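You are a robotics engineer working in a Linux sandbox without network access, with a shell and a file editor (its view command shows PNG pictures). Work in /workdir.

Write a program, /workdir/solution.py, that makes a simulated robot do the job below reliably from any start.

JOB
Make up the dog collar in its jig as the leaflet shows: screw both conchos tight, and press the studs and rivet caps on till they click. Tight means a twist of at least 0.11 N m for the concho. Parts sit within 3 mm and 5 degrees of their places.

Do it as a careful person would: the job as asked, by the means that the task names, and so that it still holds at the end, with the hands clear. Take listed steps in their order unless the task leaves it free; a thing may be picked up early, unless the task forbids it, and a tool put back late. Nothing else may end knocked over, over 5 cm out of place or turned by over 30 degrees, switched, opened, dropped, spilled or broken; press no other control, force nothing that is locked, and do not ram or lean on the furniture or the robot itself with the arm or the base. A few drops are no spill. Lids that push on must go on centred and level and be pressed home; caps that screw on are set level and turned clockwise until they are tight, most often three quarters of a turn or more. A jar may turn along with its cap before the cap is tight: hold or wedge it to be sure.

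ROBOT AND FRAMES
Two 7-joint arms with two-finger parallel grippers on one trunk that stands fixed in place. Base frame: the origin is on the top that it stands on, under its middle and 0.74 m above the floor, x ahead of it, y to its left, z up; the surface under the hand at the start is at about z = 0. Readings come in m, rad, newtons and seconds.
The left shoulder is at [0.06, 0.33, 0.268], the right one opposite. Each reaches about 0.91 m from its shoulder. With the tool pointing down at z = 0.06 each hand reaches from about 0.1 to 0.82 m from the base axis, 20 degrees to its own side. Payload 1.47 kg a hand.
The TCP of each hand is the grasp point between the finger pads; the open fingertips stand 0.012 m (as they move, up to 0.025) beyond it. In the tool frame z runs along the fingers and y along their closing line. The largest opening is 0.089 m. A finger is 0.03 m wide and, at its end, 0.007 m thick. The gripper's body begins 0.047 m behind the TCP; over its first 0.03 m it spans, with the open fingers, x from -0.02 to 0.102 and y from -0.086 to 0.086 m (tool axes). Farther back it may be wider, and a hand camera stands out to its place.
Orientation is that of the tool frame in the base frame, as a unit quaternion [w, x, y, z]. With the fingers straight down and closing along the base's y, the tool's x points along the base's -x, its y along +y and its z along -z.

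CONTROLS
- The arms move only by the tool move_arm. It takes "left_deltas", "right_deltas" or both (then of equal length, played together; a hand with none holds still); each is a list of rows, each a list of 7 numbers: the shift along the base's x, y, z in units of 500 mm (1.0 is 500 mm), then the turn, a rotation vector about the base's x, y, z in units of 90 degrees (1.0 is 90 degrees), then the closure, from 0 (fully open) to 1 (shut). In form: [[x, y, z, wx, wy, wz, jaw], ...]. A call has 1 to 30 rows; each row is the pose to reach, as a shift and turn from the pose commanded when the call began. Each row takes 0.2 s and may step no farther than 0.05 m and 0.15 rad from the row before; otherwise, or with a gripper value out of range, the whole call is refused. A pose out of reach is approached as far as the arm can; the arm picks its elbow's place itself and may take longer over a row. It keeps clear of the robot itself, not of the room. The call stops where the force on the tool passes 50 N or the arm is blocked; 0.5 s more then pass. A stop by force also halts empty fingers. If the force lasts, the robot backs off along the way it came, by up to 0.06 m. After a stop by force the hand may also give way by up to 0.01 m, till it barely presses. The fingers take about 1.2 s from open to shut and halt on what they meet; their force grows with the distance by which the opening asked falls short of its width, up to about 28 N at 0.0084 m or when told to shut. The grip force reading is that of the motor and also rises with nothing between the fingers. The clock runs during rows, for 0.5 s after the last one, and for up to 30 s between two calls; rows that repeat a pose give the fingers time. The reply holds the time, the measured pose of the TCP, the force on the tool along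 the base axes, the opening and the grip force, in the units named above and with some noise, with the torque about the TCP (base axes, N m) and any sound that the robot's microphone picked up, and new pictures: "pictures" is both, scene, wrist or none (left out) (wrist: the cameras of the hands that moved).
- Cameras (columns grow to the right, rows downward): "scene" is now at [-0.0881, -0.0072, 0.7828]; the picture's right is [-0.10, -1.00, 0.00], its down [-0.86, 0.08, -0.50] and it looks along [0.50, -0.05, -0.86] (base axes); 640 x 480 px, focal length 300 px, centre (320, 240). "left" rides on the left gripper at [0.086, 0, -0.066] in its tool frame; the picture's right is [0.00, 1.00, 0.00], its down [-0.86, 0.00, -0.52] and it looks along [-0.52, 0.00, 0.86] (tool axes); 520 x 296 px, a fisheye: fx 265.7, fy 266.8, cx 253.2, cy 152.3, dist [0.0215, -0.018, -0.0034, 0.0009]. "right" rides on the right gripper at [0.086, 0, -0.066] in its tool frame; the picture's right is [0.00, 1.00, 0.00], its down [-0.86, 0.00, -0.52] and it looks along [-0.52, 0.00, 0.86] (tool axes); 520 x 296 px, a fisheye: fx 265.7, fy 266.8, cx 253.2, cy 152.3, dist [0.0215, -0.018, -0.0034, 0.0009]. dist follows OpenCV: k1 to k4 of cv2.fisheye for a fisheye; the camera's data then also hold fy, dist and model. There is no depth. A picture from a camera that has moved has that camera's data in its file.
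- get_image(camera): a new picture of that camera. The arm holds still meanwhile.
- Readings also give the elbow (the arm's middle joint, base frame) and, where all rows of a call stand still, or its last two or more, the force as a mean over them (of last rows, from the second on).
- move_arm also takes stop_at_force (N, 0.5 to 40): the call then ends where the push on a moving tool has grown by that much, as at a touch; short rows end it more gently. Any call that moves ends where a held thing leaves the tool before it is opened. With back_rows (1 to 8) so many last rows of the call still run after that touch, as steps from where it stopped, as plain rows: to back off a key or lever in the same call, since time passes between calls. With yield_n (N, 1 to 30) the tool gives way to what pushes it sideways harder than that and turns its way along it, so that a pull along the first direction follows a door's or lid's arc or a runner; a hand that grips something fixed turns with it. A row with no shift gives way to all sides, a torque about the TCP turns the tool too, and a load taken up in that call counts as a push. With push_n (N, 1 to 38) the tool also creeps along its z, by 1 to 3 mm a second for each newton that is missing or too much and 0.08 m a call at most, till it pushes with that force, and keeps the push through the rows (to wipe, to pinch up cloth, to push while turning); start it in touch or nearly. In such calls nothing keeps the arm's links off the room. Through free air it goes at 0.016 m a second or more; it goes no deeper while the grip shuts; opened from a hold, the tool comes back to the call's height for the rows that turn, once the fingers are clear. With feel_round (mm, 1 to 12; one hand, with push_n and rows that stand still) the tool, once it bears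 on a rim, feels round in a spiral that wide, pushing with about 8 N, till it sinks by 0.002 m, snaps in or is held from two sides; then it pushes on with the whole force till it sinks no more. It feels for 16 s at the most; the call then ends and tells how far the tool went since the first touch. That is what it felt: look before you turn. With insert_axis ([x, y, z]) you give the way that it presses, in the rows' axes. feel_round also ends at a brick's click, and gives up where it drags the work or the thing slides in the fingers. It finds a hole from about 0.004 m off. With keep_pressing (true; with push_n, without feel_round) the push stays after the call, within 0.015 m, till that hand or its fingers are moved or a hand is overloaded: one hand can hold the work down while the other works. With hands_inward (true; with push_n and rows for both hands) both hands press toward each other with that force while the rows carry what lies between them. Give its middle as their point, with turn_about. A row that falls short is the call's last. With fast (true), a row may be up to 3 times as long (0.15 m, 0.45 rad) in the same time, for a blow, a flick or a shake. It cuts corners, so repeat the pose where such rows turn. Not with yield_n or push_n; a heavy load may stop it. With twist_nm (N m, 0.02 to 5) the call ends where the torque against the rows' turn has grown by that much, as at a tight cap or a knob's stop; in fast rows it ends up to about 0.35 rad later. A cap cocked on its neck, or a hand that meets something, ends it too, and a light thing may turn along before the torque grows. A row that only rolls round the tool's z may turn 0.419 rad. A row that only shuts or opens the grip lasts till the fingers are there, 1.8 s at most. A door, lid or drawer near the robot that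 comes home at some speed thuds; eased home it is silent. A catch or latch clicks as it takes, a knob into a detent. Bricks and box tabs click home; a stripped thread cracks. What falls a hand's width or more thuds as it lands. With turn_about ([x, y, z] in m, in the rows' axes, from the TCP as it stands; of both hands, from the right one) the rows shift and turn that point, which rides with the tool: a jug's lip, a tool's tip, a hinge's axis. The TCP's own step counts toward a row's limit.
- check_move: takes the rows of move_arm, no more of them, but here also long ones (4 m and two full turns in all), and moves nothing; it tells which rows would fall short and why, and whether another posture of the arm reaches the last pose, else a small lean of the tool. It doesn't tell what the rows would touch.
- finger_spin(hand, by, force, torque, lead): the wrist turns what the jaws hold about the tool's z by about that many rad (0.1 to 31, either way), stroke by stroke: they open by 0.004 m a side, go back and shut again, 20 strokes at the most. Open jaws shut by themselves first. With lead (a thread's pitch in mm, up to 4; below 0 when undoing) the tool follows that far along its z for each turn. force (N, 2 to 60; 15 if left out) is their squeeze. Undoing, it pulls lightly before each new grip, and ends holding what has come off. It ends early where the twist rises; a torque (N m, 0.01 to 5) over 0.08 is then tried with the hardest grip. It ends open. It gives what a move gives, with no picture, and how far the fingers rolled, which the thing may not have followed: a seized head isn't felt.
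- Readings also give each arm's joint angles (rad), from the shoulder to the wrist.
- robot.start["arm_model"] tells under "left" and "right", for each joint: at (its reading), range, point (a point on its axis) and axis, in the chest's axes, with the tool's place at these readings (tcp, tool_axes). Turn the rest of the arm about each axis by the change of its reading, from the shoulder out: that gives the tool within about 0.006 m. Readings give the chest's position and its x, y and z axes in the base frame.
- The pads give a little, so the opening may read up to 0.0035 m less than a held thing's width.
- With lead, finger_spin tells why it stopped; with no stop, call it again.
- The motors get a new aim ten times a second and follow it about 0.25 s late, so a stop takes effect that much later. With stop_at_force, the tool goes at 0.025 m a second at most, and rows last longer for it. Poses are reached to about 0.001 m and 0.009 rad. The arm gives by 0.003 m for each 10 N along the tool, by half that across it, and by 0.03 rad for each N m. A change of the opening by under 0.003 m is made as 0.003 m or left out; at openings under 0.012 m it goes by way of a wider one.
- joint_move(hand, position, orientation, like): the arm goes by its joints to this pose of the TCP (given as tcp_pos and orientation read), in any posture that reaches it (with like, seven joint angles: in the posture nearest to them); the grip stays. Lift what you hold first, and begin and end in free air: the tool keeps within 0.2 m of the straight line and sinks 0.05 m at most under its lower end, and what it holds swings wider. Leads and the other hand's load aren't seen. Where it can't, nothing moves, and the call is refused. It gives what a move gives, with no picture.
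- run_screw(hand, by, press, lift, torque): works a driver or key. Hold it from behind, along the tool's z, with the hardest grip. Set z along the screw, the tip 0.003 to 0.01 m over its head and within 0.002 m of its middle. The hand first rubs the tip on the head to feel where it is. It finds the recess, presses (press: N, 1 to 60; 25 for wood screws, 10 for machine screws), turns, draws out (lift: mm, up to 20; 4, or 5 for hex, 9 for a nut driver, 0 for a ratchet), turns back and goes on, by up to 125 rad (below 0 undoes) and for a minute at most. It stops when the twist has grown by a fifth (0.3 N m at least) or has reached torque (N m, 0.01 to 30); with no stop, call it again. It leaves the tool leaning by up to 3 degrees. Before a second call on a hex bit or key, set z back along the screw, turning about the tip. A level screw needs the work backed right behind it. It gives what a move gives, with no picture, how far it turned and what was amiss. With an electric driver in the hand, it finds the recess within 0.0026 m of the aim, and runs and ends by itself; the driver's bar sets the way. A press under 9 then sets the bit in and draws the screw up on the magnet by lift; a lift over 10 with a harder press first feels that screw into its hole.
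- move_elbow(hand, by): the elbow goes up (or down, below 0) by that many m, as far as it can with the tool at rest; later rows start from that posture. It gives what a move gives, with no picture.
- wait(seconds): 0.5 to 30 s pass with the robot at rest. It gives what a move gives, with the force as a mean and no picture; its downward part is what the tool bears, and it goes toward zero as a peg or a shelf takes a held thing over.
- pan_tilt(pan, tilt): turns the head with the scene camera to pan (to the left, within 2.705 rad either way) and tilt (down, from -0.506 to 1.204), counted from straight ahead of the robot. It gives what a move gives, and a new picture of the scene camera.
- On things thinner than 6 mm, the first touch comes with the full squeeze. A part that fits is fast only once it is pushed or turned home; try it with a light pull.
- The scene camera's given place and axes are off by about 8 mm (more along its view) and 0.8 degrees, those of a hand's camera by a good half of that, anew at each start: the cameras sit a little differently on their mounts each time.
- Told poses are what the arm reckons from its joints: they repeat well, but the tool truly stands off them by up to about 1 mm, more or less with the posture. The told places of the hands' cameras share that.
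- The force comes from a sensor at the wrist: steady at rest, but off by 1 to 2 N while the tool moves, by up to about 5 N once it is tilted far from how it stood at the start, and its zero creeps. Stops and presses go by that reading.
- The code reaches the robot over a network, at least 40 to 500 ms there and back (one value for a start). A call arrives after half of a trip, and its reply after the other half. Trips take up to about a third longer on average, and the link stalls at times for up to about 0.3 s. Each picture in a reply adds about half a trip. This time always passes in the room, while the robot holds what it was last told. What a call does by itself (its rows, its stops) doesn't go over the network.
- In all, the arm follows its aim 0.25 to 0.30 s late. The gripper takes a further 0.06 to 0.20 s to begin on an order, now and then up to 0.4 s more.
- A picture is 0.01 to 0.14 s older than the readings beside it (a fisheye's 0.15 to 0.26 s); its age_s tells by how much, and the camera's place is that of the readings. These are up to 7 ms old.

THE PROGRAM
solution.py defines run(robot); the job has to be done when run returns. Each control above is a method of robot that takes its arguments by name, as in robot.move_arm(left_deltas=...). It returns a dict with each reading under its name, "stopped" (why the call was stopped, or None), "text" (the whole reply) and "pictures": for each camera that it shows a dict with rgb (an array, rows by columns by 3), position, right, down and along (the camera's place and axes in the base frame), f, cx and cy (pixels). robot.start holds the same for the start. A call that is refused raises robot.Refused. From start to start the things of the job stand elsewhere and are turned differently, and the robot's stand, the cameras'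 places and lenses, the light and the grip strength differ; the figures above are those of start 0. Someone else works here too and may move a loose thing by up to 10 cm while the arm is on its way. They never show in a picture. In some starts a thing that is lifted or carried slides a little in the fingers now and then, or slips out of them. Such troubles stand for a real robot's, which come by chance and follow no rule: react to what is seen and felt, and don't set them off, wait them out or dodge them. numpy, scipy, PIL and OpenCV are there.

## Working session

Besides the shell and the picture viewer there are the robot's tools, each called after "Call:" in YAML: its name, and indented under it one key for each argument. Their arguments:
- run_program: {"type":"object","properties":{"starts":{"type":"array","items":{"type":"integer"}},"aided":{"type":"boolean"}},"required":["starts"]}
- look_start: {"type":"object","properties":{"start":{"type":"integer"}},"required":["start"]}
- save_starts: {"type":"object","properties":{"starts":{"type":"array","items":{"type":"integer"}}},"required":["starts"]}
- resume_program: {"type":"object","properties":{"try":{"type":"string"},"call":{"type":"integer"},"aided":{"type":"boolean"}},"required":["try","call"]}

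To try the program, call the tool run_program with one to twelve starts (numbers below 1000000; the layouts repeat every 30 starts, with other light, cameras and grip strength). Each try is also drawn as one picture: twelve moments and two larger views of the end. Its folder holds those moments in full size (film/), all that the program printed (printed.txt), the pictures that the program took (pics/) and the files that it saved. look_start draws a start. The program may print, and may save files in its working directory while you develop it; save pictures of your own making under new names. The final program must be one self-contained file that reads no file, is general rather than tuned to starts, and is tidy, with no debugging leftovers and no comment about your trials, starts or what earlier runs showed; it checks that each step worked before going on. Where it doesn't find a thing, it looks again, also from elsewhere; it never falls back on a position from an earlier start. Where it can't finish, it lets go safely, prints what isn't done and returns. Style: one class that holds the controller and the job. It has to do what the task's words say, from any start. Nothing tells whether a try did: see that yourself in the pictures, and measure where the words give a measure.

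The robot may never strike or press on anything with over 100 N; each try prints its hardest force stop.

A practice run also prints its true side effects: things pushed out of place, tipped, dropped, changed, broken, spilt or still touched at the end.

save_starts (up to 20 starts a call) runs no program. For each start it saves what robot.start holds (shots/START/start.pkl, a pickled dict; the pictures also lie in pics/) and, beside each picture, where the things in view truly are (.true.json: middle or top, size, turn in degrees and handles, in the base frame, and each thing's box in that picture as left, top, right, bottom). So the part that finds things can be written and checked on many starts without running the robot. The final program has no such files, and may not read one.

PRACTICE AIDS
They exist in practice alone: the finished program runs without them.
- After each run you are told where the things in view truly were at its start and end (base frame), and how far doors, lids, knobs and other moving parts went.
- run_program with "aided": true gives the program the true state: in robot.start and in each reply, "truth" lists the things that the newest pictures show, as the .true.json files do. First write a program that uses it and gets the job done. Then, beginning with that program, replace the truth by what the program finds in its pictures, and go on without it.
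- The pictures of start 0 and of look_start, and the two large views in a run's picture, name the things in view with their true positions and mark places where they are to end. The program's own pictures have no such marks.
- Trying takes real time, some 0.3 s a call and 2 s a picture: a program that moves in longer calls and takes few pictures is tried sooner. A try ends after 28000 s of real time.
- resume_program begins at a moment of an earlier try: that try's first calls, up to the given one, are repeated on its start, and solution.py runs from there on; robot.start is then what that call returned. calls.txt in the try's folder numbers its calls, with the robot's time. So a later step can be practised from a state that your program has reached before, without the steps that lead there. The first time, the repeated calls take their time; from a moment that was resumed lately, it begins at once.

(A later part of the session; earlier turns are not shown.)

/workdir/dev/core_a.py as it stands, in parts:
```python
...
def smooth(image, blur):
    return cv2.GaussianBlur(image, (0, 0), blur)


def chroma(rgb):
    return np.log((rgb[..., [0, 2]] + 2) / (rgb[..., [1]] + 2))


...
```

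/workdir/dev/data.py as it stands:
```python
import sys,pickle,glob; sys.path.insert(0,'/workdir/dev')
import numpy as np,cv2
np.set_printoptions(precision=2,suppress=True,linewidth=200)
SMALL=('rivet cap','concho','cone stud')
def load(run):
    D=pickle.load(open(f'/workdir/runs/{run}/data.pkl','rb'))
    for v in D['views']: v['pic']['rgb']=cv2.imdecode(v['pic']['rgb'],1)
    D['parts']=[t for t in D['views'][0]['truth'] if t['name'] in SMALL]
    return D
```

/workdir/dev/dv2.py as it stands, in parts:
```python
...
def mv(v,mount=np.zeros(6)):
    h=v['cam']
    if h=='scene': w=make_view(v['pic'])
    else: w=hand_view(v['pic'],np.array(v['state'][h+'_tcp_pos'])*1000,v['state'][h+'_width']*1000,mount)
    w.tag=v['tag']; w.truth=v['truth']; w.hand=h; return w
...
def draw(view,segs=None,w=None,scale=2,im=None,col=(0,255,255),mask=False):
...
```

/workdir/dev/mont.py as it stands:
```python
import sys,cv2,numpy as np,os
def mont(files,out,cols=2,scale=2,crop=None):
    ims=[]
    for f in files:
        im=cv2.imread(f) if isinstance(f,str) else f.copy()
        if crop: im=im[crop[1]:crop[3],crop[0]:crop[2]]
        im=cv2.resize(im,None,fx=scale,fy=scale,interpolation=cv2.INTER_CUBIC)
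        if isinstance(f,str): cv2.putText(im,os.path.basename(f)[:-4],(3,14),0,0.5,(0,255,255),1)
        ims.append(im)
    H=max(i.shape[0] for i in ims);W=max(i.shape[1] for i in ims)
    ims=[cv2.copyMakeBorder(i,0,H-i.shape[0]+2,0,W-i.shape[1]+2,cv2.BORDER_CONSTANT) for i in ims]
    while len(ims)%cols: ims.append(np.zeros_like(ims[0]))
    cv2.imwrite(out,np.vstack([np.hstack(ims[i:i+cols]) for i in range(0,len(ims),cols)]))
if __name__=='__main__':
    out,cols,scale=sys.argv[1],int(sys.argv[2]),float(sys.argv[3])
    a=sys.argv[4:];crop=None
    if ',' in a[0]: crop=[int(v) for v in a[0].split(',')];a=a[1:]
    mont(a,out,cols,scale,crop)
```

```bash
        """Calibrate both hands' cameras on the jig, and find everything on and around it."""
        self.overview()
        plate = self.flats[1]
        racked = joined((wood(), 0), (self.strap.look, self.strap.rack), (plate.look, plate.rack))
        seen = []
        for hand in HANDS:
            side = np.sign(self.shoulder(hand)[1])
            position = placed([25, 20 * side, 150], self.board)
            x, y, _ = position - self.shoulder(hand)
            views = [self.shoot(hand, position, np.arctan2(y, x) + side * turn) for turn in (2.4, 0.8, -0.8, -2.4)]
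            views += self.sweep(hand, 70)
            for view in views:
                aim_view(view, np.zeros(6))
            self.mounts[hand], board, quality = fit_mount(racked, views[:7], self.board)
            if quality < 0.7:
                raise RuntimeError(f'the {hand} camera does not show the jig as expected')
            self.leaflet[:2] += (board - self.board)[:2]
            self.board = board
            for flat in self.flats:
                flat.pose = self.on_board(flat.rack)
            seen += [aim_view(view, self.mounts[hand]) for view in views]
        self.leaflet, _ = fit_drawings([leaflet_card()], seen, self.leaflet, [6, 14, 0, 0.015, 0, 0])
        self.take_stock(seen, placed([50, 0, 0], self.board), (240, 480))
        return True

    def take_stock(self, views, middle, reach):
        """Replace what is known of the loose things in a rectangle by what the views show there."""
        self.parts = [part for part in self.parts if (np.abs(part.centre - middle)[:2] > reach).any()]
        prisms = np.vstack([self.fixed_obstacles()] + [placed_prisms(flat.prisms, flat.pose) for flat in self.flats])
        xs, ys = (middle[axis] + np.arange(-reach[axis] - 25, reach[axis] + 25, 1.5) for axis in (0, 1))
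        plan = lattice(xs, ys, [7]).reshape(len(xs), len(ys), 3)
        for prism in placed_prisms([FIXTURES[0], (*COLLAR, 0, 16.5, 200, 0, STRAP_TOP)], self.board):
            plan[beside(plan, prism) < 0, 2] = prism[6] + 7
        within = (np.abs(plan - middle)[..., :2] <= np.add(reach, 3)).all(-1)
        spots = []
        for view in views:
            strength = blobs(view, plan)
            peaks = within & (strength == cv2.dilate(strength, np.ones((9, 9)))) & (strength > 0.13)
            peaks &= np.linalg.norm(plan - view.origin, axis=-1) < 320
            if peaks.any():
                points, strength = plan[peaks], strength[peaks]
                red, blue = sample(chroma(smooth(view.rgb, 2)), project(view, points)).T
                metal = (np.abs(red - 0.03) < 0.15) & (np.abs(blue + 0.05) < 0.22)
                metal |= (strength > 0.4) & (red < 0.45) & (blue < 0.15)
                metal &= in_sight(view, points, prisms) & (clearance(points[:, None] - 5 * UP, 0, prisms) > 4.5)
                spots += [(*spot, view) for spot in zip(strength[metal], blue[metal] < -0.4, points[metal])]
        tried = []
        for _, brass, point, view in sorted(spots, key=lambda spot: -spot[0]):
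            known = np.vstack([prisms] + [footprint(part) for part in self.parts])
            if all(apart(point, other) > 7 for other in tried) and in_sight(view, point[None], known)[0]:
                tried.append(point)
                part = self.identify(views, view, point, brass, known)
                if part.quality > 0.33 and all(beside(part.centre, footprint(other)) > 3 for other in self.parts):
                    self.parts.append(part)

    def identify(self, views, view, point, brass, prisms):
        """The thing that best explains a spot that a view shows."""
        showing = sorted((other for other in views if in_sight(other, point[None], prisms)[0]),
                         key=lambda other: np.linalg.norm(other.origin - point))[:4]
        floors = grounds(point, self.obstacles(*self.parts))
        fits = [fit_part(kind, showing, point, 4, floors) for kind in (['cap'] if brass else ['stud', 'concho'])]
        if floors[0] == 0:
            top = point + (view.origin - point) * (44 - point[2]) / (view.origin[2] - point[2])
            fits.append(fit_part('spool', showing, top, 16, floors[:1], 2))
        return max(fits, key=lambda part: part.score)

    def examine(self, part):
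        """Look closely at a part, wherever it is now, until its pose is plain."""
        place, views = part.centre, []
        for count in (3, 1, 1):
            views = self.look_at(place, count, views)
            self.take_stock(views, place, (45, 45))
            found = [other for other in self.parts if other.kind == part.kind and apart(other.centre, place) < 45]
            if not found:
                self.take_stock(self.look_at(place, 3, height=150), place, (140, 140))
                raise RuntimeError(f'the {part.kind} is not where it was expected')
            part = min(found, key=lambda other: apart(other.centre, place))
            if part.doubt < 0.85 and part.quality > 0.42 and apart(part.centre, place) < 25:
                break
            place = part.centre
        part.views = views
        return part

    def register(self, views):
        """Find the board anew in views taken near the collar."""
        if self.strap.done:
            models = [joined((wood(), 0), (drawing('bright', self.strap.look.rim, 1.7), self.strap.seat))]
        else:
            models = [wood(), drawing('red', rectangle(COLLAR[0], -25, 19, 250, 16.5, 10), 4)]
        for spread in (1, 5):
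            board, quality = fit_drawings(models, views, self.board, np.array([1.5, 1.5, 0.6, 0.005, 0, 0]) * spread)
            if quality > 0.6:
                self.board = board
                for flat in self.flats:
                    if flat.done:
                        flat.pose = self.on_board(flat.seat)
                return
        raise RuntimeError('the jig is not where it was')

    def find_flat(self, flat):
        """Look at a flat part from two sides, and search around if it is not where it was."""
        for _ in range(2):
            views = self.look_at(flat.pose[:3], 2)
            turn = 0.015 if flat is self.strap else 0 if flat.name == 'rosette' else 0.06
            pose, quality = fit_drawings([flat.look], views, flat.pose, [2.5, 2.5, 2.5, turn, turn / 2, 0.04])
            if quality > 0.7:
                flat.pose = pose
                return views
            views = self.look_at(flat.pose[:3], 2, height=150)
            others = [other.pose for other in self.flats if other is not flat]
            steps = np.arange(-130, 131, 4)
            yaws = flat.pose[3] + ([0] if turn == 0 else np.arange(-12, 12) * turn * 4.4)
            flat.pose, _ = find_rough(
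                lambda poses: sum(cover(view, flat.look.rim[::3], poses, flat.name, 6) for view in views)
                * (apart(poses[:, None], np.array(others)).min(1) > 12),
                flat.pose[0] + steps, flat.pose[1] + steps, yaws, z=20)
            flat.pose, _ = fit_drawings([flat.look], views, flat.pose, [4, 4, 6, turn, turn, 0.1])
        raise RuntimeError(f'the {flat.name} is not to be seen')

    # Holding

    def close_on(self, position, axes, width):
        """Come down round a thing and shut the fingers on it."""
        self.move(position + 13 * UP, axes, hold=2)
        self.steer(position, axes, speed=15, hold=1, stop_at_force=7)
        if self.pose()[0][2] > position[2] + 2.5:
            raise RuntimeError('the fingers met something on their way down')
        self.move(opening=0)
        if not -4 < self.width() - width < 3:
            self.move(opening=width + 8, hold=2)
            raise RuntimeError('the fingers did not close on the part as planned')

    def let_go(self):
        """Open the fingers a little; what they held is taken to lie below them."""
        grip, self.grip = self.grip, None
        position, axes = self.pose()
        centre = position + axes @ grip.centre
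        floor = grounds(centre, self.fixed_obstacles())[-1]
        if hasattr(grip.thing, 'kind'):
            grip.thing.centre, grip.thing.axis = at_height(centre, floor + 8), axes @ grip.axis
        else:
            turned = Rotation.from_matrix(axes @ grip.frame).as_euler('ZXY')
            grip.thing.pose = np.r_[centre[:2], min(centre[2] - 2.5, floor + 10), turned[0], 0, 0]
        self.move(opening=grip.width + grip.margin, hold=3)

    def feel_onto(self, position, axes, above, entered):
        """Lower what is held over its post, trying round about until the TCP gets below a height."""
        for x, y in SEARCH:
            target = position + axes @ [x, y, 0]
            self.steer(at_height(target, above), axes, speed=30)
            self.steer(target, axes, speed=5, stop_at_force=4.5)
            if self.pose()[0][2] < entered:
                return True
            self.move(at_height(self.aim[0], above))
        return False

    # Flat parts

    def plan_flat(self, flat):
        """The hand, grip and turn with which a flat part is best taken to its seat."""
        grid = lattice(np.arange(len(flat.grips)), [2.5, 1.2, -0.3], [9, 5], flat.turns)
        (heading, width, along), (_, sink, margin, turn) = flat.grips[grid[:, 0].astype(int)].T, grid.T
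        local = np.c_[0 * along, along, fingertip(width) - flat.thickness - sink]
        positions, axes = placed(local, flat.pose), frame(flat.pose) @ tool_axes(heading)
        seats = self.on_board(flat.seat) + np.outer(turn, np.eye(6)[3])
        seat_axes = frame(seats) @ tool_axes(heading)
        targets = seats[:, :3] + (frame(seats) @ local[..., None])[..., 0] + np.outer(sink + 1, UP)
        prisms = self.obstacles(flat)
        gap = np.min([hand_gap(positions, axes, width + margin, prisms), hand_gap(positions, axes, width, prisms),
                      hand_gap(targets, seat_axes, width + 7, prisms)], 0)
        swivel = np.abs(np.angle(np.exp(1j * (seats[:, 3] - flat.pose[3]))))
        cost = (2 * (2.5 - sink) + 0.4 * (9 - margin) + 2 * np.maximum(4 - gap, 0) + swivel
                + 0.04 * np.abs(along - flat.grips[0, 2]))
        cost[gap < 1] = np.inf
        hand, best, posture = self.choose(positions, axes, {
            hand: cost + 2 * self.postures(hand, targets, seat_axes)[1] for hand in HANDS})
        tool = tool_axes(heading[best])
        grip = SimpleNamespace(thing=flat, width=width[best], margin=margin[best], lift=max(sink[best], 0) + 1,
                               turn=turn[best], centre=-local[best] @ tool, frame=tool.T)
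        grip.load = grip.centre + (flat.look.rim[:, 0] - flat.thickness * UP) @ tool
        return hand, posture, grip

    def take_flat(self, flat):
        hand, posture, grip = self.plan_flat(flat)

        def tool_pose():
            axes = frame(flat.pose) @ grip.frame.T
            return flat.pose[:3] - axes @ grip.centre, axes

        position, axes = tool_pose()
        self.travel(hand, position + 45 * UP, axes, posture)
        view = self.photograph(opening=FULL_OPENING)
        turn = 0 if flat.name == 'rosette' else 0.015
        pose, quality = fit_drawings([flat.look], [view], flat.pose, [1.5, 1.5, 0, turn, 0, 0])
        if quality < 0.6:
            raise RuntimeError(f'the {flat.name} has been moved')
        flat.pose = pose
        position, axes = tool_pose()
        self.move(position + 35 * UP, axes, grip.width + grip.margin, hold=4)
        self.close_on(position, axes, grip.width)
        grip.centre = (flat.pose[:3] - self.pose()[0]) @ axes * [1, 0, 1]
        grip.source, self.grip = self.pose(), grip
        self.move(position + 8 * UP, speed=30)
        self.move(position + 32 * UP)

    def seat_flat(self, flat):
        """Carry the held flat part over its posts and let it down."""
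        grip, hand = self.grip, self.hand

        def tool_pose():
            seat = self.on_board(flat.seat) + grip.turn * np.eye(6)[3]
            axes = frame(seat) @ grip.frame.T
            return seat[:3] - axes @ grip.centre, axes

        rise = max(tip for _, _, tip in POSTS) - (flat.seat[2] - flat.thickness)
        position, axes = tool_pose()
        hover = position + (rise + 16) * UP + frame(self.board) @ [45 * (flat is self.strap), 0, 0]
        self.travel(hand, hover, axes, self.choose(hover[None], axes[None], {hand: 0})[2])
        for _ in range(3):
            view = self.photograph(hover)
            self.register([view])
            guess = np.r_[view.tcp + view.tool @ grip.centre,
                          Rotation.from_matrix(view.tool @ grip.frame).as_euler('ZXY')]
            spread = [1.2, 1.2, 0.4, 0.008, 0.015, 0] if flat is self.strap else [1.2, 1.2, 0, 0.02, 0, 0]
            pose, quality = fit_drawings([flat.look], [view], guess, np.multiply(spread, [1, 1, 1, flat.name != 'rosette', 1, 1]))
            if quality > 0.5:
                grip.centre, grip.frame = (pose[:3] - view.tcp) @ view.tool, view.tool.T @ frame(pose)
            position, axes = tool_pose()
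            axes = axes @ view.tool.T @ self.aim[1]
            self.move(at_height(position, hover[2]), axes)
            if self.feel_onto(position + grip.lift * UP, axes, position[2] + rise + 2, position[2] + grip.lift + 1.5):
                self.let_go()
                self.rise(position[2] + 50)
                return
        raise RuntimeError(f'the {flat.name} does not go over the posts')

    def is_seated(self, flat):
        seat = self.on_board(flat.seat)
        ends = placed(flat.look.rim[:, 0], flat.pose)
        turn = np.abs(np.angle(np.exp(1j * (flat.pose[3] - seat[3] - np.array(flat.turns))))).min()
        return (apart(flat.pose, seat) < 2.5 and flat.pose[2] < seat[2] + 2 and ends[:, 2].max() < seat[2] + 4
                and (flat.name == 'rosette' or turn < (0.012 if flat is self.strap else 0.08)))

    def lay(self, flat):
        """One go at laying a flat part; tells whether it is seated."""
        if self.setbacks:
            self.find_flat(flat)
        if not self.is_seated(flat):
            self.take_flat(flat)
            self.seat_flat(flat)
            self.register(self.find_flat(flat))
            if not self.is_seated(flat):
                raise RuntimeError(f'the {flat.name} is not seated')
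        if flat.name == 'tab':
            self.straighten(flat)
        flat.done = True
        return True

    def straighten(self, flat):
        pass

    # Turned parts

    def post_poses(self, post, centre, width):
        """Poses of the TCP that hold an upright part, with this middle in the tool frame, home on a post."""
        headings = self.board[3] + np.arange(24) * np.pi / 12
        axes = tool_axes(headings)
        middle = placed(at_height(post.place, post.seat - PROFILES[post.kind][0][0] + 1), self.board)
        positions = middle - axes @ centre
        gap = hand_gap(positions, axes, width + 8, self.obstacles())
        return positions, axes, np.where(gap > 1.5, np.maximum(4.5 - gap, 0) + 2 * np.abs(np.cos(headings)), np.inf)

    def plan_part(self, part, post):
        """The best grip on a turned part: one that takes it to the post, or else one that sets it upright."""
        tilt, yaw = np.degrees(np.arccos(part.axis[2])), np.arctan2(part.axis[1], part.axis[0])
        upright = tilt < 14
        axis = UP if upright else part.axis
        headings = np.arange(0, 360, 15) if upright or tilt > 172 else [0, 180, 15, -15, 165, 195, 30, -30, 90, -90]
        leans = [0] if upright else [-20, -15, -10, -5, 0, 5, 10, 20, 30]
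        heading, lean, offset, depth, margin = lattice(
            yaw + np.radians(headings), np.radians(leans), [-12, -9, -4, 0, 4, 9, 12], [3, 4.5, 6, 9], [9, 5]).T
        axes = tool_axes(heading, lean)
        closing = axes[:, :, 1]
        skew = np.abs(closing @ axis)
        by_ends = skew > 0.7
        (bottom, _), (_, radius), (shoulder, _) = np.array(PROFILES[part.kind])[:3, :2]
        near, far = extent(part.kind, axis, closing), extent(part.kind, axis, -closing)
        width = np.where(by_ends, near + far, 2 * radius)
        band = np.where(by_ends, 0, (bottom + shoulder) / 2)
        point = part.centre + np.outer(band, axis) + closing * (by_ends * (near - far) / 2)[:, None]
        floor = part.centre[2] - extent(part.kind, axis, -UP)
        depth = np.minimum(depth, (point[:, 2] - floor - 1 - 15 * np.abs(np.sin(lean)) - offset * np.sin(lean))
                           / np.cos(lean))
        pad = np.c_[offset, 0 * offset, fingertip(width) - depth]
        positions = point - (axes @ pad[..., None])[..., 0]
        held = np.where(by_ends[:, None], axis @ axes, unit(axis @ axes * [1, 0, 1]))
        centres = pad - held * band[:, None]
        line = pad[:, None] + held[:, None] * np.linspace(-0.5, 0.5, 7)[:, None] * (shoulder - bottom)
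        inset = np.minimum(15 - np.abs(line[..., 0]), fingertip(width)[:, None] - line[..., 2])
        hold = np.clip(inset / 4, 0, 1).mean(1)
        opening = np.where(by_ends, width, 2 * np.maximum(near - band * (closing @ axis), far + band * (closing @ axis)))
        opening = opening + margin
        prisms = self.obstacles(part)
        gap = np.minimum(hand_gap(positions, axes, opening, prisms), hand_gap(positions, axes, width, prisms))
        cost = (8 * (1 - hold) + 3 * np.maximum(4.5 - gap, 0) + 0.4 * (9 - margin) + 2 * np.abs(lean)
                + np.where(by_ends, 6 + 12 * abs(axis[2]), 14 * skew) + 0.05 * np.abs(offset))
        cost[(gap < 1.2) | (hold < 0.25)] = np.inf
        staged = 8 + landing(part.kind, centres[:, None], held[:, None], width[:, None], LEANS)[1].min(1)
        direct, costs = {}, {}
        for hand in HANDS:
            direct[hand] = np.zeros(len(cost), bool)
            if post and upright:
                targets, target_axes, hindrance = self.post_poses(post, [0, 0, fingertip(2 * radius) + bottom + 1], 2 * radius)
                if np.min(hindrance + 2 * self.postures(hand, targets, target_axes)[1]) < 4:
                    direct[hand] = np.abs(offset) < 5
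            costs[hand] = cost + np.where(direct[hand], 0, staged)
        hand, best, posture = self.choose(positions, axes, costs)
        grip = SimpleNamespace(thing=part, width=width[best], margin=margin[best], opening=opening[best],
                               centre=centres[best], axis=held[best], load=centres[[best]], direct=direct[hand][best],
                               offset=positions[best] - part.centre, axes=axes[best])
        return hand, posture, grip

    def take_part(self, part, post):
        hand, posture, grip = self.plan_part(part, post)
        self.travel(hand, part.centre + grip.offset + 45 * UP, grip.axes, posture)
        view = self.photograph(opening=FULL_OPENING)
        pose = np.r_[part.centre, part.axis]
        pose = climb(lambda poses: part_match(part.kind, [view], poses, 0.5)[0] - 2 * apart(poses, pose) ** 2,
                     pose, [0.7, 0.7, 0, 0, 0, 0], 6, 50)
        if part_match(part.kind, [view], pose[None], 0.5)[1][0] < 0.25:
            raise RuntimeError(f'the {part.kind} has been moved')
        position = pose[:3] + grip.offset
        self.move(position + 35 * UP, opening=grip.opening, hold=5)
        self.close_on(position, grip.axes, grip.width)
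        grip.centre = grip.centre + (position - self.pose()[0]) @ grip.axes * [1, 0, 1]
        self.grip = grip
        self.move(position + 40 * UP, speed=80)

    def set_down(self):
        """Put the held turned part on a free spot of the board, as nearly upright as it gets."""
        grip, prisms = self.grip, self.obstacles()
        spots = placed(lattice(np.arange(-25, 96, 12), np.arange(-200, 201, 16), [BOARD_TOP]), self.board)
        room = clearance(spots[:, None], 0, prisms[prisms[:, 6] > spots[0, 2] + 2])
        roomy = np.argsort(0.01 * apart(spots, self.aim[0]) - np.minimum(room, 32) + 0.02 * np.abs(spots[:, 1]))[:40]
        heights, badness = landing(grip.thing.kind, grip.centre, grip.axis, grip.width, LEANS)
        spot, lean, heading = lattice(roomy, np.argsort(badness)[:6], np.arange(24) * np.pi / 12).T
        spot, lean = spot.astype(int), lean.astype(int)
        axes = tool_axes(heading, LEANS[lean])
        positions = (spots[spot] - axes @ grip.centre) * [1, 1, 0] + np.outer(spots[spot, 2] + heights[lean], UP)
        gap = hand_gap(positions, axes, grip.width + 12, prisms[np.abs(prisms[:, 6] - spots[0, 2]) > 1])
        cost = (badness[lean] + 0.25 * np.maximum(32 - room[spot], 0) + 0.5 * np.maximum(10 - gap, 0)
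                + 0.003 * apart(positions, self.aim[0]))
        cost[(gap < 4) | (room[spot] < 16)] = np.inf
        hand, best, posture = self.choose(positions, axes, {self.hand: cost})
        self.travel(hand, positions[best] + 35 * UP, axes[best], posture)
        self.move(positions[best] + 7 * UP, hold=1)
        error = np.clip(self.aim[0] - self.pose()[0], -1, 1)
        self.move(positions[best] + error, speed=10, hold=1, stop_at_force=8)
        grip.margin = 12
        self.let_go()
        self.move(positions[best] + 45 * UP, speed=80)

    def put_on(self, post):
        """Carry the held upright part to its post and slip it on."""
        grip, kind = self.grip, post.kind
        positions, axes, cost = self.post_poses(post, grip.centre, grip.width)
        hand, best, posture = self.choose(positions, axes, {self.hand: cost})
        axes, half = axes[best], -PROFILES[kind][0][0]
        hover = positions[best] + 26 * UP
        self.travel(hand, hover, axes, posture)
        for _ in range(2):
            view = self.photograph(hover)
            self.register([view])

            def poses(changes):
                return np.c_[view.tcp + (grip.centre + changes * [1, 0, 0]) @ view.tool.T,
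                             -tilted(changes[:, 1], 0) @ view.tool.T]

            change = climb(lambda changes: part_match(kind, [view], poses(changes), 0.5)[0]
                           - 2 * changes[:, 0] ** 2 - 100 * changes[:, 1] ** 2, np.zeros(3), [1, 0.05, 0], 6, 50)
            grip.centre = grip.centre + change * [1, 0, 0]
            tip = placed(post.place, self.board)
            touch = tip + half * UP - axes @ grip.centre
            depth = tip[2] - self.board[2] - post.seat - 0.5
            if self.feel_onto(touch - depth * UP, axes, touch[2] + 2, touch[2] - 1.7):
                post.axis = self.pose()[0] + axes @ grip.centre
                post.covered = True
                self.parts = [part for part in self.parts if part is not grip.thing]
                self.let_go()
                return
        raise RuntimeError(f'the {kind} does not go onto its post')

    def press(self, post):
        """Press a stud or cap down with the shut fingertips until it clicks."""
        axes = self.aim[1]
        top = at_height(post.axis, self.board[2] + post.seat - 2 * PROFILES[post.kind][0][0] + fingertip(0))
        top += axes[:, 1] * 3.5
        self.move(top + 16 * UP - axes[:, 1] * 3.5)
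        self.move(top + 10 * UP, opening=0, hold=6)
        self.steer(top - 1.5 * UP, speed=10, stop_at_force=4)
        touched = self.pose()[0][2] > top[2] - 1.2 or self.state['stopped']
        for force in (16, 26, 36) * bool(touched):
            if not self.clicked:
                self.move(push_n=force, hold=5)
        self.move(at_height(self.aim[0], top[2] + 30))
        return self.clicked

    def screw(self, post):
        """Turn a concho down until it takes the twist asked for."""
        middle = at_height(post.axis, self.board[2] + post.seat + 4.5 + fingertip(25))
        self.move(middle + 3 * UP)
        tight = False
        for _ in range(4):
            self.steer(middle, speed=20, hold=1)
            self.command('finger_spin', hand=self.hand, by=30, force=20, torque=TIGHT, lead=0.5)
            self.take_over(self.hand)
            tight = 'torque asked for' in self.state['text']
            if tight:
                break
            middle[2] = max(self.aim[0][2], middle[2] - 1)
        self.move(self.aim[0] + 40 * UP)
        return tight

    def stands_on(self, post):
        """Whether a post's part is seen on it; if not, look for it round about."""
        middle = placed(at_height(post.place, post.seat - PROFILES[post.kind][0][0]), self.board)
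        post.covered = False
        views = self.look_at(middle, 3)
        part = fit_part(post.kind, views, middle, 2, self.board[2] + post.seat + np.arange(0, 5, 1.5))
        post.covered = part.quality > 0.35 and apart(part.centre, middle) < 2.5 and part.axis[2] > 0.9
        if post.covered:
            post.axis = part.centre
            positions, axes, cost = self.post_poses(post, [0, 0, fingertip(25)], 25)
            hand, best, posture = self.choose(positions + 30 * UP, axes, dict.fromkeys(HANDS, cost))
            self.travel(hand, positions[best] + 30 * UP, axes[best], posture)
            self.move(opening=34, hold=4)
        else:
            self.take_stock(views, middle, (70, 70))
        return post.covered

    def next_part(self, kind):
        """The part of a kind that promises the least trouble; searches the bench anew if none is known."""
        for across in (None, 30, 130):
            if across is not None:
                views = [view for hand in HANDS for view in self.sweep(hand, across)]
                self.take_stock(views, placed([50, 0, 0], self.board), (280, 480))
            parts = [part for part in self.parts if part.kind == kind]
            if parts:
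                return min(parts, key=lambda part: 150 * sum(apart(part.centre, place) < 12 for place in self.troubles)
                           + 200 * (part.axis[2] < 0.9) + 300 * (part.quality < 0.45) + apart(part.centre, self.aim[0]))
        raise RuntimeError(f'no {kind} is to be seen')

    def fasten(self, post):
        """One go at a post's stud, cap or concho; tells whether it is fast."""
        if not (post.covered and self.stands_on(post)):
            part = self.examine(self.next_part(post.kind))
            self.troubles.append(part.centre)
            self.take_part(part, post)
            if not self.grip.direct:
                self.set_down()
                return False
            self.clicked = False
            self.put_on(post)
        post.done = self.screw(post) if post.kind == 'concho' else self.press(post)
        if not post.done:
            raise RuntimeError(f'the {post.name} is not fast')
        return True

    # The job

    def recover(self):
        """Put down whatever is held and lift the hand clear."""
        if self.grip and hasattr(self.grip.thing, 'kind'):
            self.rise(90)
            self.set_down()
        elif self.grip:
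            position, axes = self.grip.source
            self.rise(position[2] + 32)
            self.travel(self.hand, position + 32 * UP, axes, self.joints(self.hand))
            self.move(position + 8 * UP)
            self.move(position, speed=8, stop_at_force=5)
            self.let_go()
        if self.hand:
            self.rise(85)

    def persist(self, step, *things, goes=6):
        """Repeat a step until it reports success."""
        self.setbacks = 0
        for _ in range(goes):
            try:
                if self.grip:
                    self.recover()
                if step(*things):
                    return True
            except RuntimeError as setback:
                print(f'Setback: {setback}.')
                self.setbacks += 1
                try:
                    self.recover()
                except RuntimeError as further:
                    print(f'Setback: {further}.')
        return False

    def work(self):
        """The steps in the leaflet's order; a step whose footing is missing is left out."""
        if not (self.persist(self.survey, goes=3) and self.persist(self.lay, self.strap)):
            return
        for post in sorted(self.posts, key=lambda post: post.letter):
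            under = [flat for flat in self.flats[1:] if post.letter != 'D' and apart(flat.seat, post.place) < 30]
            if all(flat.done or self.persist(self.lay, flat) for flat in under):
                self.persist(self.fasten, post, goes=14)

    def run(self):
        self.work()
        try:
            if self.grip:
                self.move(at_height(self.aim[0], 30), speed=25, stop_at_force=5)
                self.let_go()
            if self.hand:
                self.rise(100)
                self.park()
        except RuntimeError as setback:
            print(f'Setback: {setback}.')
        missing = [thing.name for thing in self.flats + self.posts if not thing.done]
        print('Not done: ' + ', '.join(missing) + '.' if missing else 'The collar is made up.')


def run(robot):
    CollarMaker(robot).run()
E
python3 - <<'E'
s=open('/workdir/dev/core_a.py').read()
def rep(a,b):
    global s
    assert s.count(a)==1,a
    s=s.replace(a,b)
rep('''# Wooden blocks and rests''','''# By letter: what goes on the post, and the thickness of what lies under it on the strap.
FASTENERS = {'A': ('cap', 2), 'B': ('concho', 3), 'C': ('stud', 4), 'D': ('stud', 0)}
TIGHT = 0.15
# Wooden blocks and rests''')
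rep('''
# Rings of the turned things''','''# Room left for the tools and boxes that stand farther along the bench.
BENCH_ENDS = [(0, side * (start + 300), 0, 600, 300, 0, top)
              for side in (-1, 1) for start, top in ((475, 45), (600, 120))]

# Rings of the turned things''')
rep('''
# Colours as log''','''# Leans of the hand at which a part may be set down.
LEANS = np.radians(np.arange(-20, 69, 4))
# Offsets along the tool's x and y at which a hole is felt for.
SEARCH = [(0, 0), (1.1, 0), (-1.1, 0), (0, 1.1), (0, -1.1), (2.2, 0), (-2.2, 0),
          (1.2, 1.2), (-1.2, 1.2), (-1.2, -1.2), (1.2, -1.2)]

# Colours as log''')
rep('''def make_flat(name''','''def wood():
    return drawing('bright', np.vstack([rectangle(*block, 4) for block in BLOCKS + RESTS]), 2)


def leaflet_card():
    """The lower edges of the leaflet, from the middle of its foot."""
    return drawing('bright', polyline(np.array([[170, 210], [0, 210], [0, -210], [170, -210]]), 0, 20), 0)


def make_flat(name''')
open('/workdir/dev/core_a.py','w').write(s)
E
cat > dev/build.sh <<'E'
#!/bin/sh
cat /workdir/dev/core_a.py /workdir/dev/core_b.py > /workdir/dev/core.py
E
chmod +x dev/build.sh; dev/build.sh; sed -i 's/from core_a import \*/from core import */; s/^import core_a/import core/' dev/dv2.py
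cat > /tmp/a.py <<'E'
import sys,time; sys.path.insert(0,'/workdir/dev')
from dv2 import *
CAL=pickle.load(open('dev/cal2.pkl','rb'))
start=pickle.load(open('shots/0/start.pkl','rb'))
for run in RUNS:
    D=load(run); c=CollarMaker(SimpleNamespace(start=start)); c.board=CAL[run,'right'][1]; c.leaflet=CAL[run,'leaflet']
    for f in c.flats: f.pose=c.on_board(f.rack)
    views=[mv(v,CAL[run,v['cam']][0]) for v in D['views'] if v['tag'] in('cal','survey')]
    t=time.time(); c.take_stock(views,placed([50,0,0],c.board),(240,480))
    print(run[-2:],'%.0fs'%(time.time()-t),end=' '); T=list(D['parts']); Q=[]
    for p in c.parts:
        d=[apart(np.array(t['centre'])*1000,p.centre) for t in T]; k=np.argmin(d) if T else None
        if T and d[k]<6 and KIND[T[k]['name']]==p.kind: Q.append((p.quality,p.score)); T.pop(k)
        else: print(p.kind[:3],(p.centre-c.board[:3]).round().astype(int),'%.2f/%.0f'%(p.quality,p.score),end=' ')
    print('min',np.min(Q,0),'MISSED',[(t['name'],(np.array(t['centre'])*1000-c.board[:3]).round().tolist()) for t in T])
E
OMP_NUM_THREADS=1 python3 /tmp/a.py
```

```text
Still running in the background as job /tmp/bash_jobs.1000/f274327f781c (pid 4102).
```

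```bash
sleep 120; cat /tmp/bash_jobs.1000/f274327f781c/stdout /tmp/bash_jobs.1000/f274327f781c/stderr; top -bn1 | head -12
```

```text
59 50s con [-91  15  26] 0.42/16 spo [  40 -428   20] 1.23/231 con [ -85 -418    6] 0.50/20 con [-89 182  28] 0.40/10 con [-6 72 35] 0.34/11 spo [-101 -427   20] 1.56/184 stu [ -4 339  12] 0.34/2 con [  54 -341    7] 0.44/16 con [ 63 -96  24] 0.36/10 con [101 -92  37] 0.40/15 con [ -89 -191   31] 0.35/9 con [107  93  25] 0.38/15 con [   9 -336   14] 0.47/23 con [ 107 -135   37] 0.40/14 con [ -88 -170   32] 0.38/8 con [107 132  25] 0.35/10 min [ 0.5  19.93] MISSED [('cone stud', [-1.0, 327.0, 19.0]), ('cone stud', [59.0, -342.0, 7.0])]
30 48s con [-89   7  28] 0.41/17 spo [  40 -424   21] 1.18/199 cap [122 -61  18] 0.39/7 con [ -87 -420    6] 0.63/31 con [-86 197  31] 0.38/12 con [107 -90  37] 0.46/22 con [ -88 -190   26] 0.44/19 con [103  95  25] 0.47/20 con [ 104 -134   23] 0.49/21 con [108 131  37] 0.43/20 min [ 0.56 17.95] MISSED []
32 42s con [-90   9  28] 0.38/16 spo [  41 -426   21] 1.08/205 cap [111   8   6] 0.38/6 cap [107  65  20] 0.38/3 con [ -83 -426   12] 0.54/27 con [ -48 -188   30] 0.36/12 con [109 -97  15] 0.47/20 con [-104 -412   11] 0.48/27 con [107 137  37] 0.39/17 con [106  92  38] 0.50/30 min [ 0.46 13.02] MISSED []
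33 41s con [-90   8  27] 0.40/17 spo [  39 -425   22] 1.08/178 con [122 213  12] 0.44/19 spo [ -60 -401   22] 0.41/28 con [-87 202  30] 0.38/9 spo [-102 -425   21] 1.32/268 con [104 -89  23] 0.47/16 stu [-76 -12  22] 0.40/5 con [106  92  37] 0.49/28 con [ -86 -187   30] 0.34/9 con [102 134  24] 0.41/18 con [111 198  12] 0.35/13 con [ 133 -355   13] 0.35/8 min [ 0.4  10.85] MISSED [('cone stud', [127.0, 211.0, 7.0]), ('cone stud', [-57.0, -394.0, 7.0])]
34 55s con [-90  13  28] 0.42/23 spo [  40 -425   22] 1.13/222 con [  80 -285   20] 0.42/17 con [ -87 -416    7] 0.55/26 con [-87 199  31] 0.34/5 stu [-77 -16  17] 0.41/11 con [107 -96  37] 0.40/16 con [ -85 -191   28] 0.40/18 con [127 164  12] 0.36/12 stu [-75  39  22] 0.46/11 con [25 75 25] 0.36/14 con [103  95  24] 0.37/13 con [108 140  37] 0.39/16 con [ 108 -133   26] 0.40/14 con [108 -51  37] 0.43/19 min [0.36 7.51] MISSED [('cone stud', [128.0, 166.0, 7.0]), ('cone stud', [80.0, -290.0, 19.0])]
37 45s con [-91  10  24] 0.41/18 spo [  40 -424   22] 1.09/206 con [ 102 -227   20] 0.47/25 con [ -85 -426   11] 0.47/24 con [-89 184  25] 0.47/19 con [104 -96  23] 0.45/16 stu [-75 -10  22] 0.35/3 spo [-101 -425   20] 1.47/301 con [108 133  38] 0.44/22 con [ -87 -190   28] 0.40/14 con [108 100  38] 0.37/14 con [ 283 -125   13] 0.34/1 min [ 0.46 15.13] MISSED [('cone stud', [101.0, -229.0, 19.0])]
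40 44s spo [  39 -427   21] 1.06/204 con [-89  10  27] 0.41/17 con [ -91 -415    5] 0.51/27 con [134  38  12] 0.43/18 con [ -49 -183   30] 0.33/4 stu [-75  40  22] 0.41/7 con [103 102  12] 0.39/14 con [ -86 -192   28] 0.35/9 con [110 -99  15] 0.49/21 con [102 135  25] 0.39/17 con [-101 -438   13] 0.41/17 con [ 108 -134   25] 0.45/21 con [107  34  25] 0.38/13 spo [ 253 -234   23] 0.46/48 min [ 0.48 13.17] MISSED [('cone stud', [133.0, 35.0, 7.0])]
42 42s con [-91   8  24] 0.43/16 spo [  40 -426   21] 1.18/234 con [  32 -315   26] 0.45/16 con [ -82 -425   11] 0.52/25 con [-14 329  25] 0.45/23 spo [-100 -426   20] 1.54/312 con [ -85 -192   28] 0.36/13 con [ 109 -139   25] 0.47/28 con [105 -97  23] 0.49/19 con [102 134  25] 0.40/18 con [ -26 -329   19] 0.37/13 con [106 101  12] 0.45/21 con [109 -46  24] 0.42/18 min [0.36 9.13] MISSED [('cone stud', [-11.0, 326.0, 19.0]), ('cone stud', [29.0, -315.0, 19.0])]
46 50s spo [  40 -426   21] 1.08/209 con [-91  16  25] 0.45/19 con [  39 -280   23] 0.53/33 con [  77 -282   21] 0.55/37 con [-44 209  28] 0.49/19 con [-89 184  27] 0.35/5 con [-92  43  24] 0.37/8 stu [-78  -9  17] 0.35/7 con [ 63 134  24] 0.38/13 spo [-101 -426   21] 1.43/174 stu [-76  38  22] 0.45/10 stu [ 120 -304   22] 0.73/24 con [107 -90  37] 0.52/28 con [ -89 -191   24] 0.40/12 con [102 134  25] 0.40/17 con [  19 -336   11] 0.35/5 con [  71 -336   11] 0.35/5 con [107  92  37] 0.42/18 con [112 -54  16] 0.45/17 con [107  50  37] 0.44/21 min [ 0.47 15.91] MISSED [('cone stud', [43.0, -283.0, 19.0]), ('cone stud', [127.0, -310.0, 9.0]), ('cone stud', [81.0, -283.0, 19.0])]
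47 51s spo [  39 -426   21] 1.09/211 con [-90  11  28] 0.40/21 con [ -89 -414    6] 0.50/27 con [-89  44  30] 0.38/11 con [ -48 -188   30] 0.39/12 con [ 63 133  25] 0.35/10 stu [-78 -15  17] 0.40/10 con [106 -85  37] 0.53/29 con [103 133  25] 0.40/17 con [106  96  37] 0.50/28 con [   1 -337   10] 0.43/17 con [  89 -336   10] 0.35/7 con [  57 -325   22] 0.37/8 min [0.38 9.63] MISSED []
51 41s con [-91   8  25] 0.45/20 spo [  40 -425   22] 1.13/219 stu [ 120 -136   18] 0.42/10 con [-86 192  31] 0.39/10 spo [-101 -425   21] 1.48/307 stu [-76 -10  22] 0.38/3 con [106 101  12] 0.42/17 con [105 -96  23] 0.45/18 con [108 141  37] 0.39/15 stu [-77  37  17] 0.35/4 con [109 -77  24] 0.37/15 min [ 0.4  10.17] MISSED []
57 42s spo [ -99 -425   21] 1.22/154 con [-91   7  26] 0.49/23 spo [  41 -425   21] 0.95/177 stu [  91 -320   17] 0.43/16 con [-85 195  31] 0.36/7 stu [-76 -12  19] 0.40/7 stu [-75  40  22] 0.46/11 con [105 -96  23] 0.54/22 con [111 149  15] 0.35/10 con [106 134  25] 0.50/25 con [  55 -336   10] 0.38/9 con [111  99  15] 0.44/19 con [  30 -337   10] 0.38/9 min [0.42 8.1 ] MISSED [('cone stud', [47.0, -344.0, 9.0]), ('cone stud', [88.0, -312.0, 19.0])]
58 44s con [-92   8  24] 0.45/26 spo [  40 -426   21] 1.04/201 con [ -84 -427   12] 0.56/30 spo [ -68 -409   21] 0.47/56 stu [-76 -13  22] 0.46/10 con [ -36 -352   13] 0.42/17 stu [-76  40  22] 0.51/14 con [107  90  38] 0.51/30 con [107 -90  38] 0.36/13 con [ -91 -191   28] 0.37/15 con [ 107 -129   38] 0.44/25 con [107 133  38] 0.39/16 stu [ -23 -351    5] 0.43/12 con [109 -55  24] 0.39/16 con [  -2 -345   11] 0.36/8 min [ 0.46 14.49] MISSED [('cone stud', [-32.0, -348.0, 7.0])]
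top - 20:38:30 up  3:55,  0 users,  load average: 0.17, 0.66, 0.64
Tasks: 80 total, 1 running, 78 sleep, 0 d-sleep, 0 stopped, 1 zombie
%Cpu(s):  0.0 us,  2.4 sy,  0.0 ni, 97.6 id,  0.0 wa,  0.0 hi,  0.0 si,  0.0 st 
MiB Mem :   3984.7 total,   3707.5 free,    322.0 used,    158.7 buff/cache     
MiB Swap:      0.0 total,      0.0 free,      0.0 used.   3662.8 avail Mem 

  PID USER      PR  NI    VIRT    RES    SHR S  %CPU  %MEM     TIME+ COMMAND
    1 root      10 -10   65484  13136   9900 S   0.0   0.3   0:37.24 process_a+
    2 root      20   0       0      0      0 S   0.0   0.0   0:00.00 kthreadd
    3 root      20   0       0      0      0 S   0.0   0.0   0:00.00 pool_work+
    4 root       0 -20       0      0      0 I   0.0   0.0   0:00.00 kworker/R+
    5 root       0 -20       0      0      0 I   0.0   0.0   0:00.00 kworker/R+
```

```bash
cd /workdir; cat > /tmp/a.py <<'E'
import sys,time; sys.path.insert(0,'/workdir/dev')
from dv2 import *
CAL=pickle.load(open('dev/cal2.pkl','rb'))
T2={'steel':(0.04,-0.05,0.13),'turq':(-0.85,-0.05,0.3),'brass':(0.25,-1.05,0.3)}
def like(v,t):
    *c,s=T2[t]; rgb=smooth(v.rgb,0.7)
    return np.exp(-np.sum((chroma(rgb)-np.float32(c))**2,-1)/(2*s*s))*np.clip(rgb[...,1]/25-1,0,1)
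ims=[]
for run,k in (('012_start46',2),('011_start59',3),('012_start33',6),('012_start58',2),('012_start42',6),('012_start40',5)):
    D=load(run); v=[mv(v,CAL[run,v['cam']][0]) for v in D['views'] if v['tag']=='survey'][k]
    ims+=[draw(v,scale=1),(np.dstack([like(v,'turq'),like(v,'steel'),like(v,'brass')])*255).astype(np.uint8)]
mont(ims,'view/a.png',4,0.95)
E
OMP_NUM_THREADS=1 python3 /tmp/a.py
```

```text
(no output)
```

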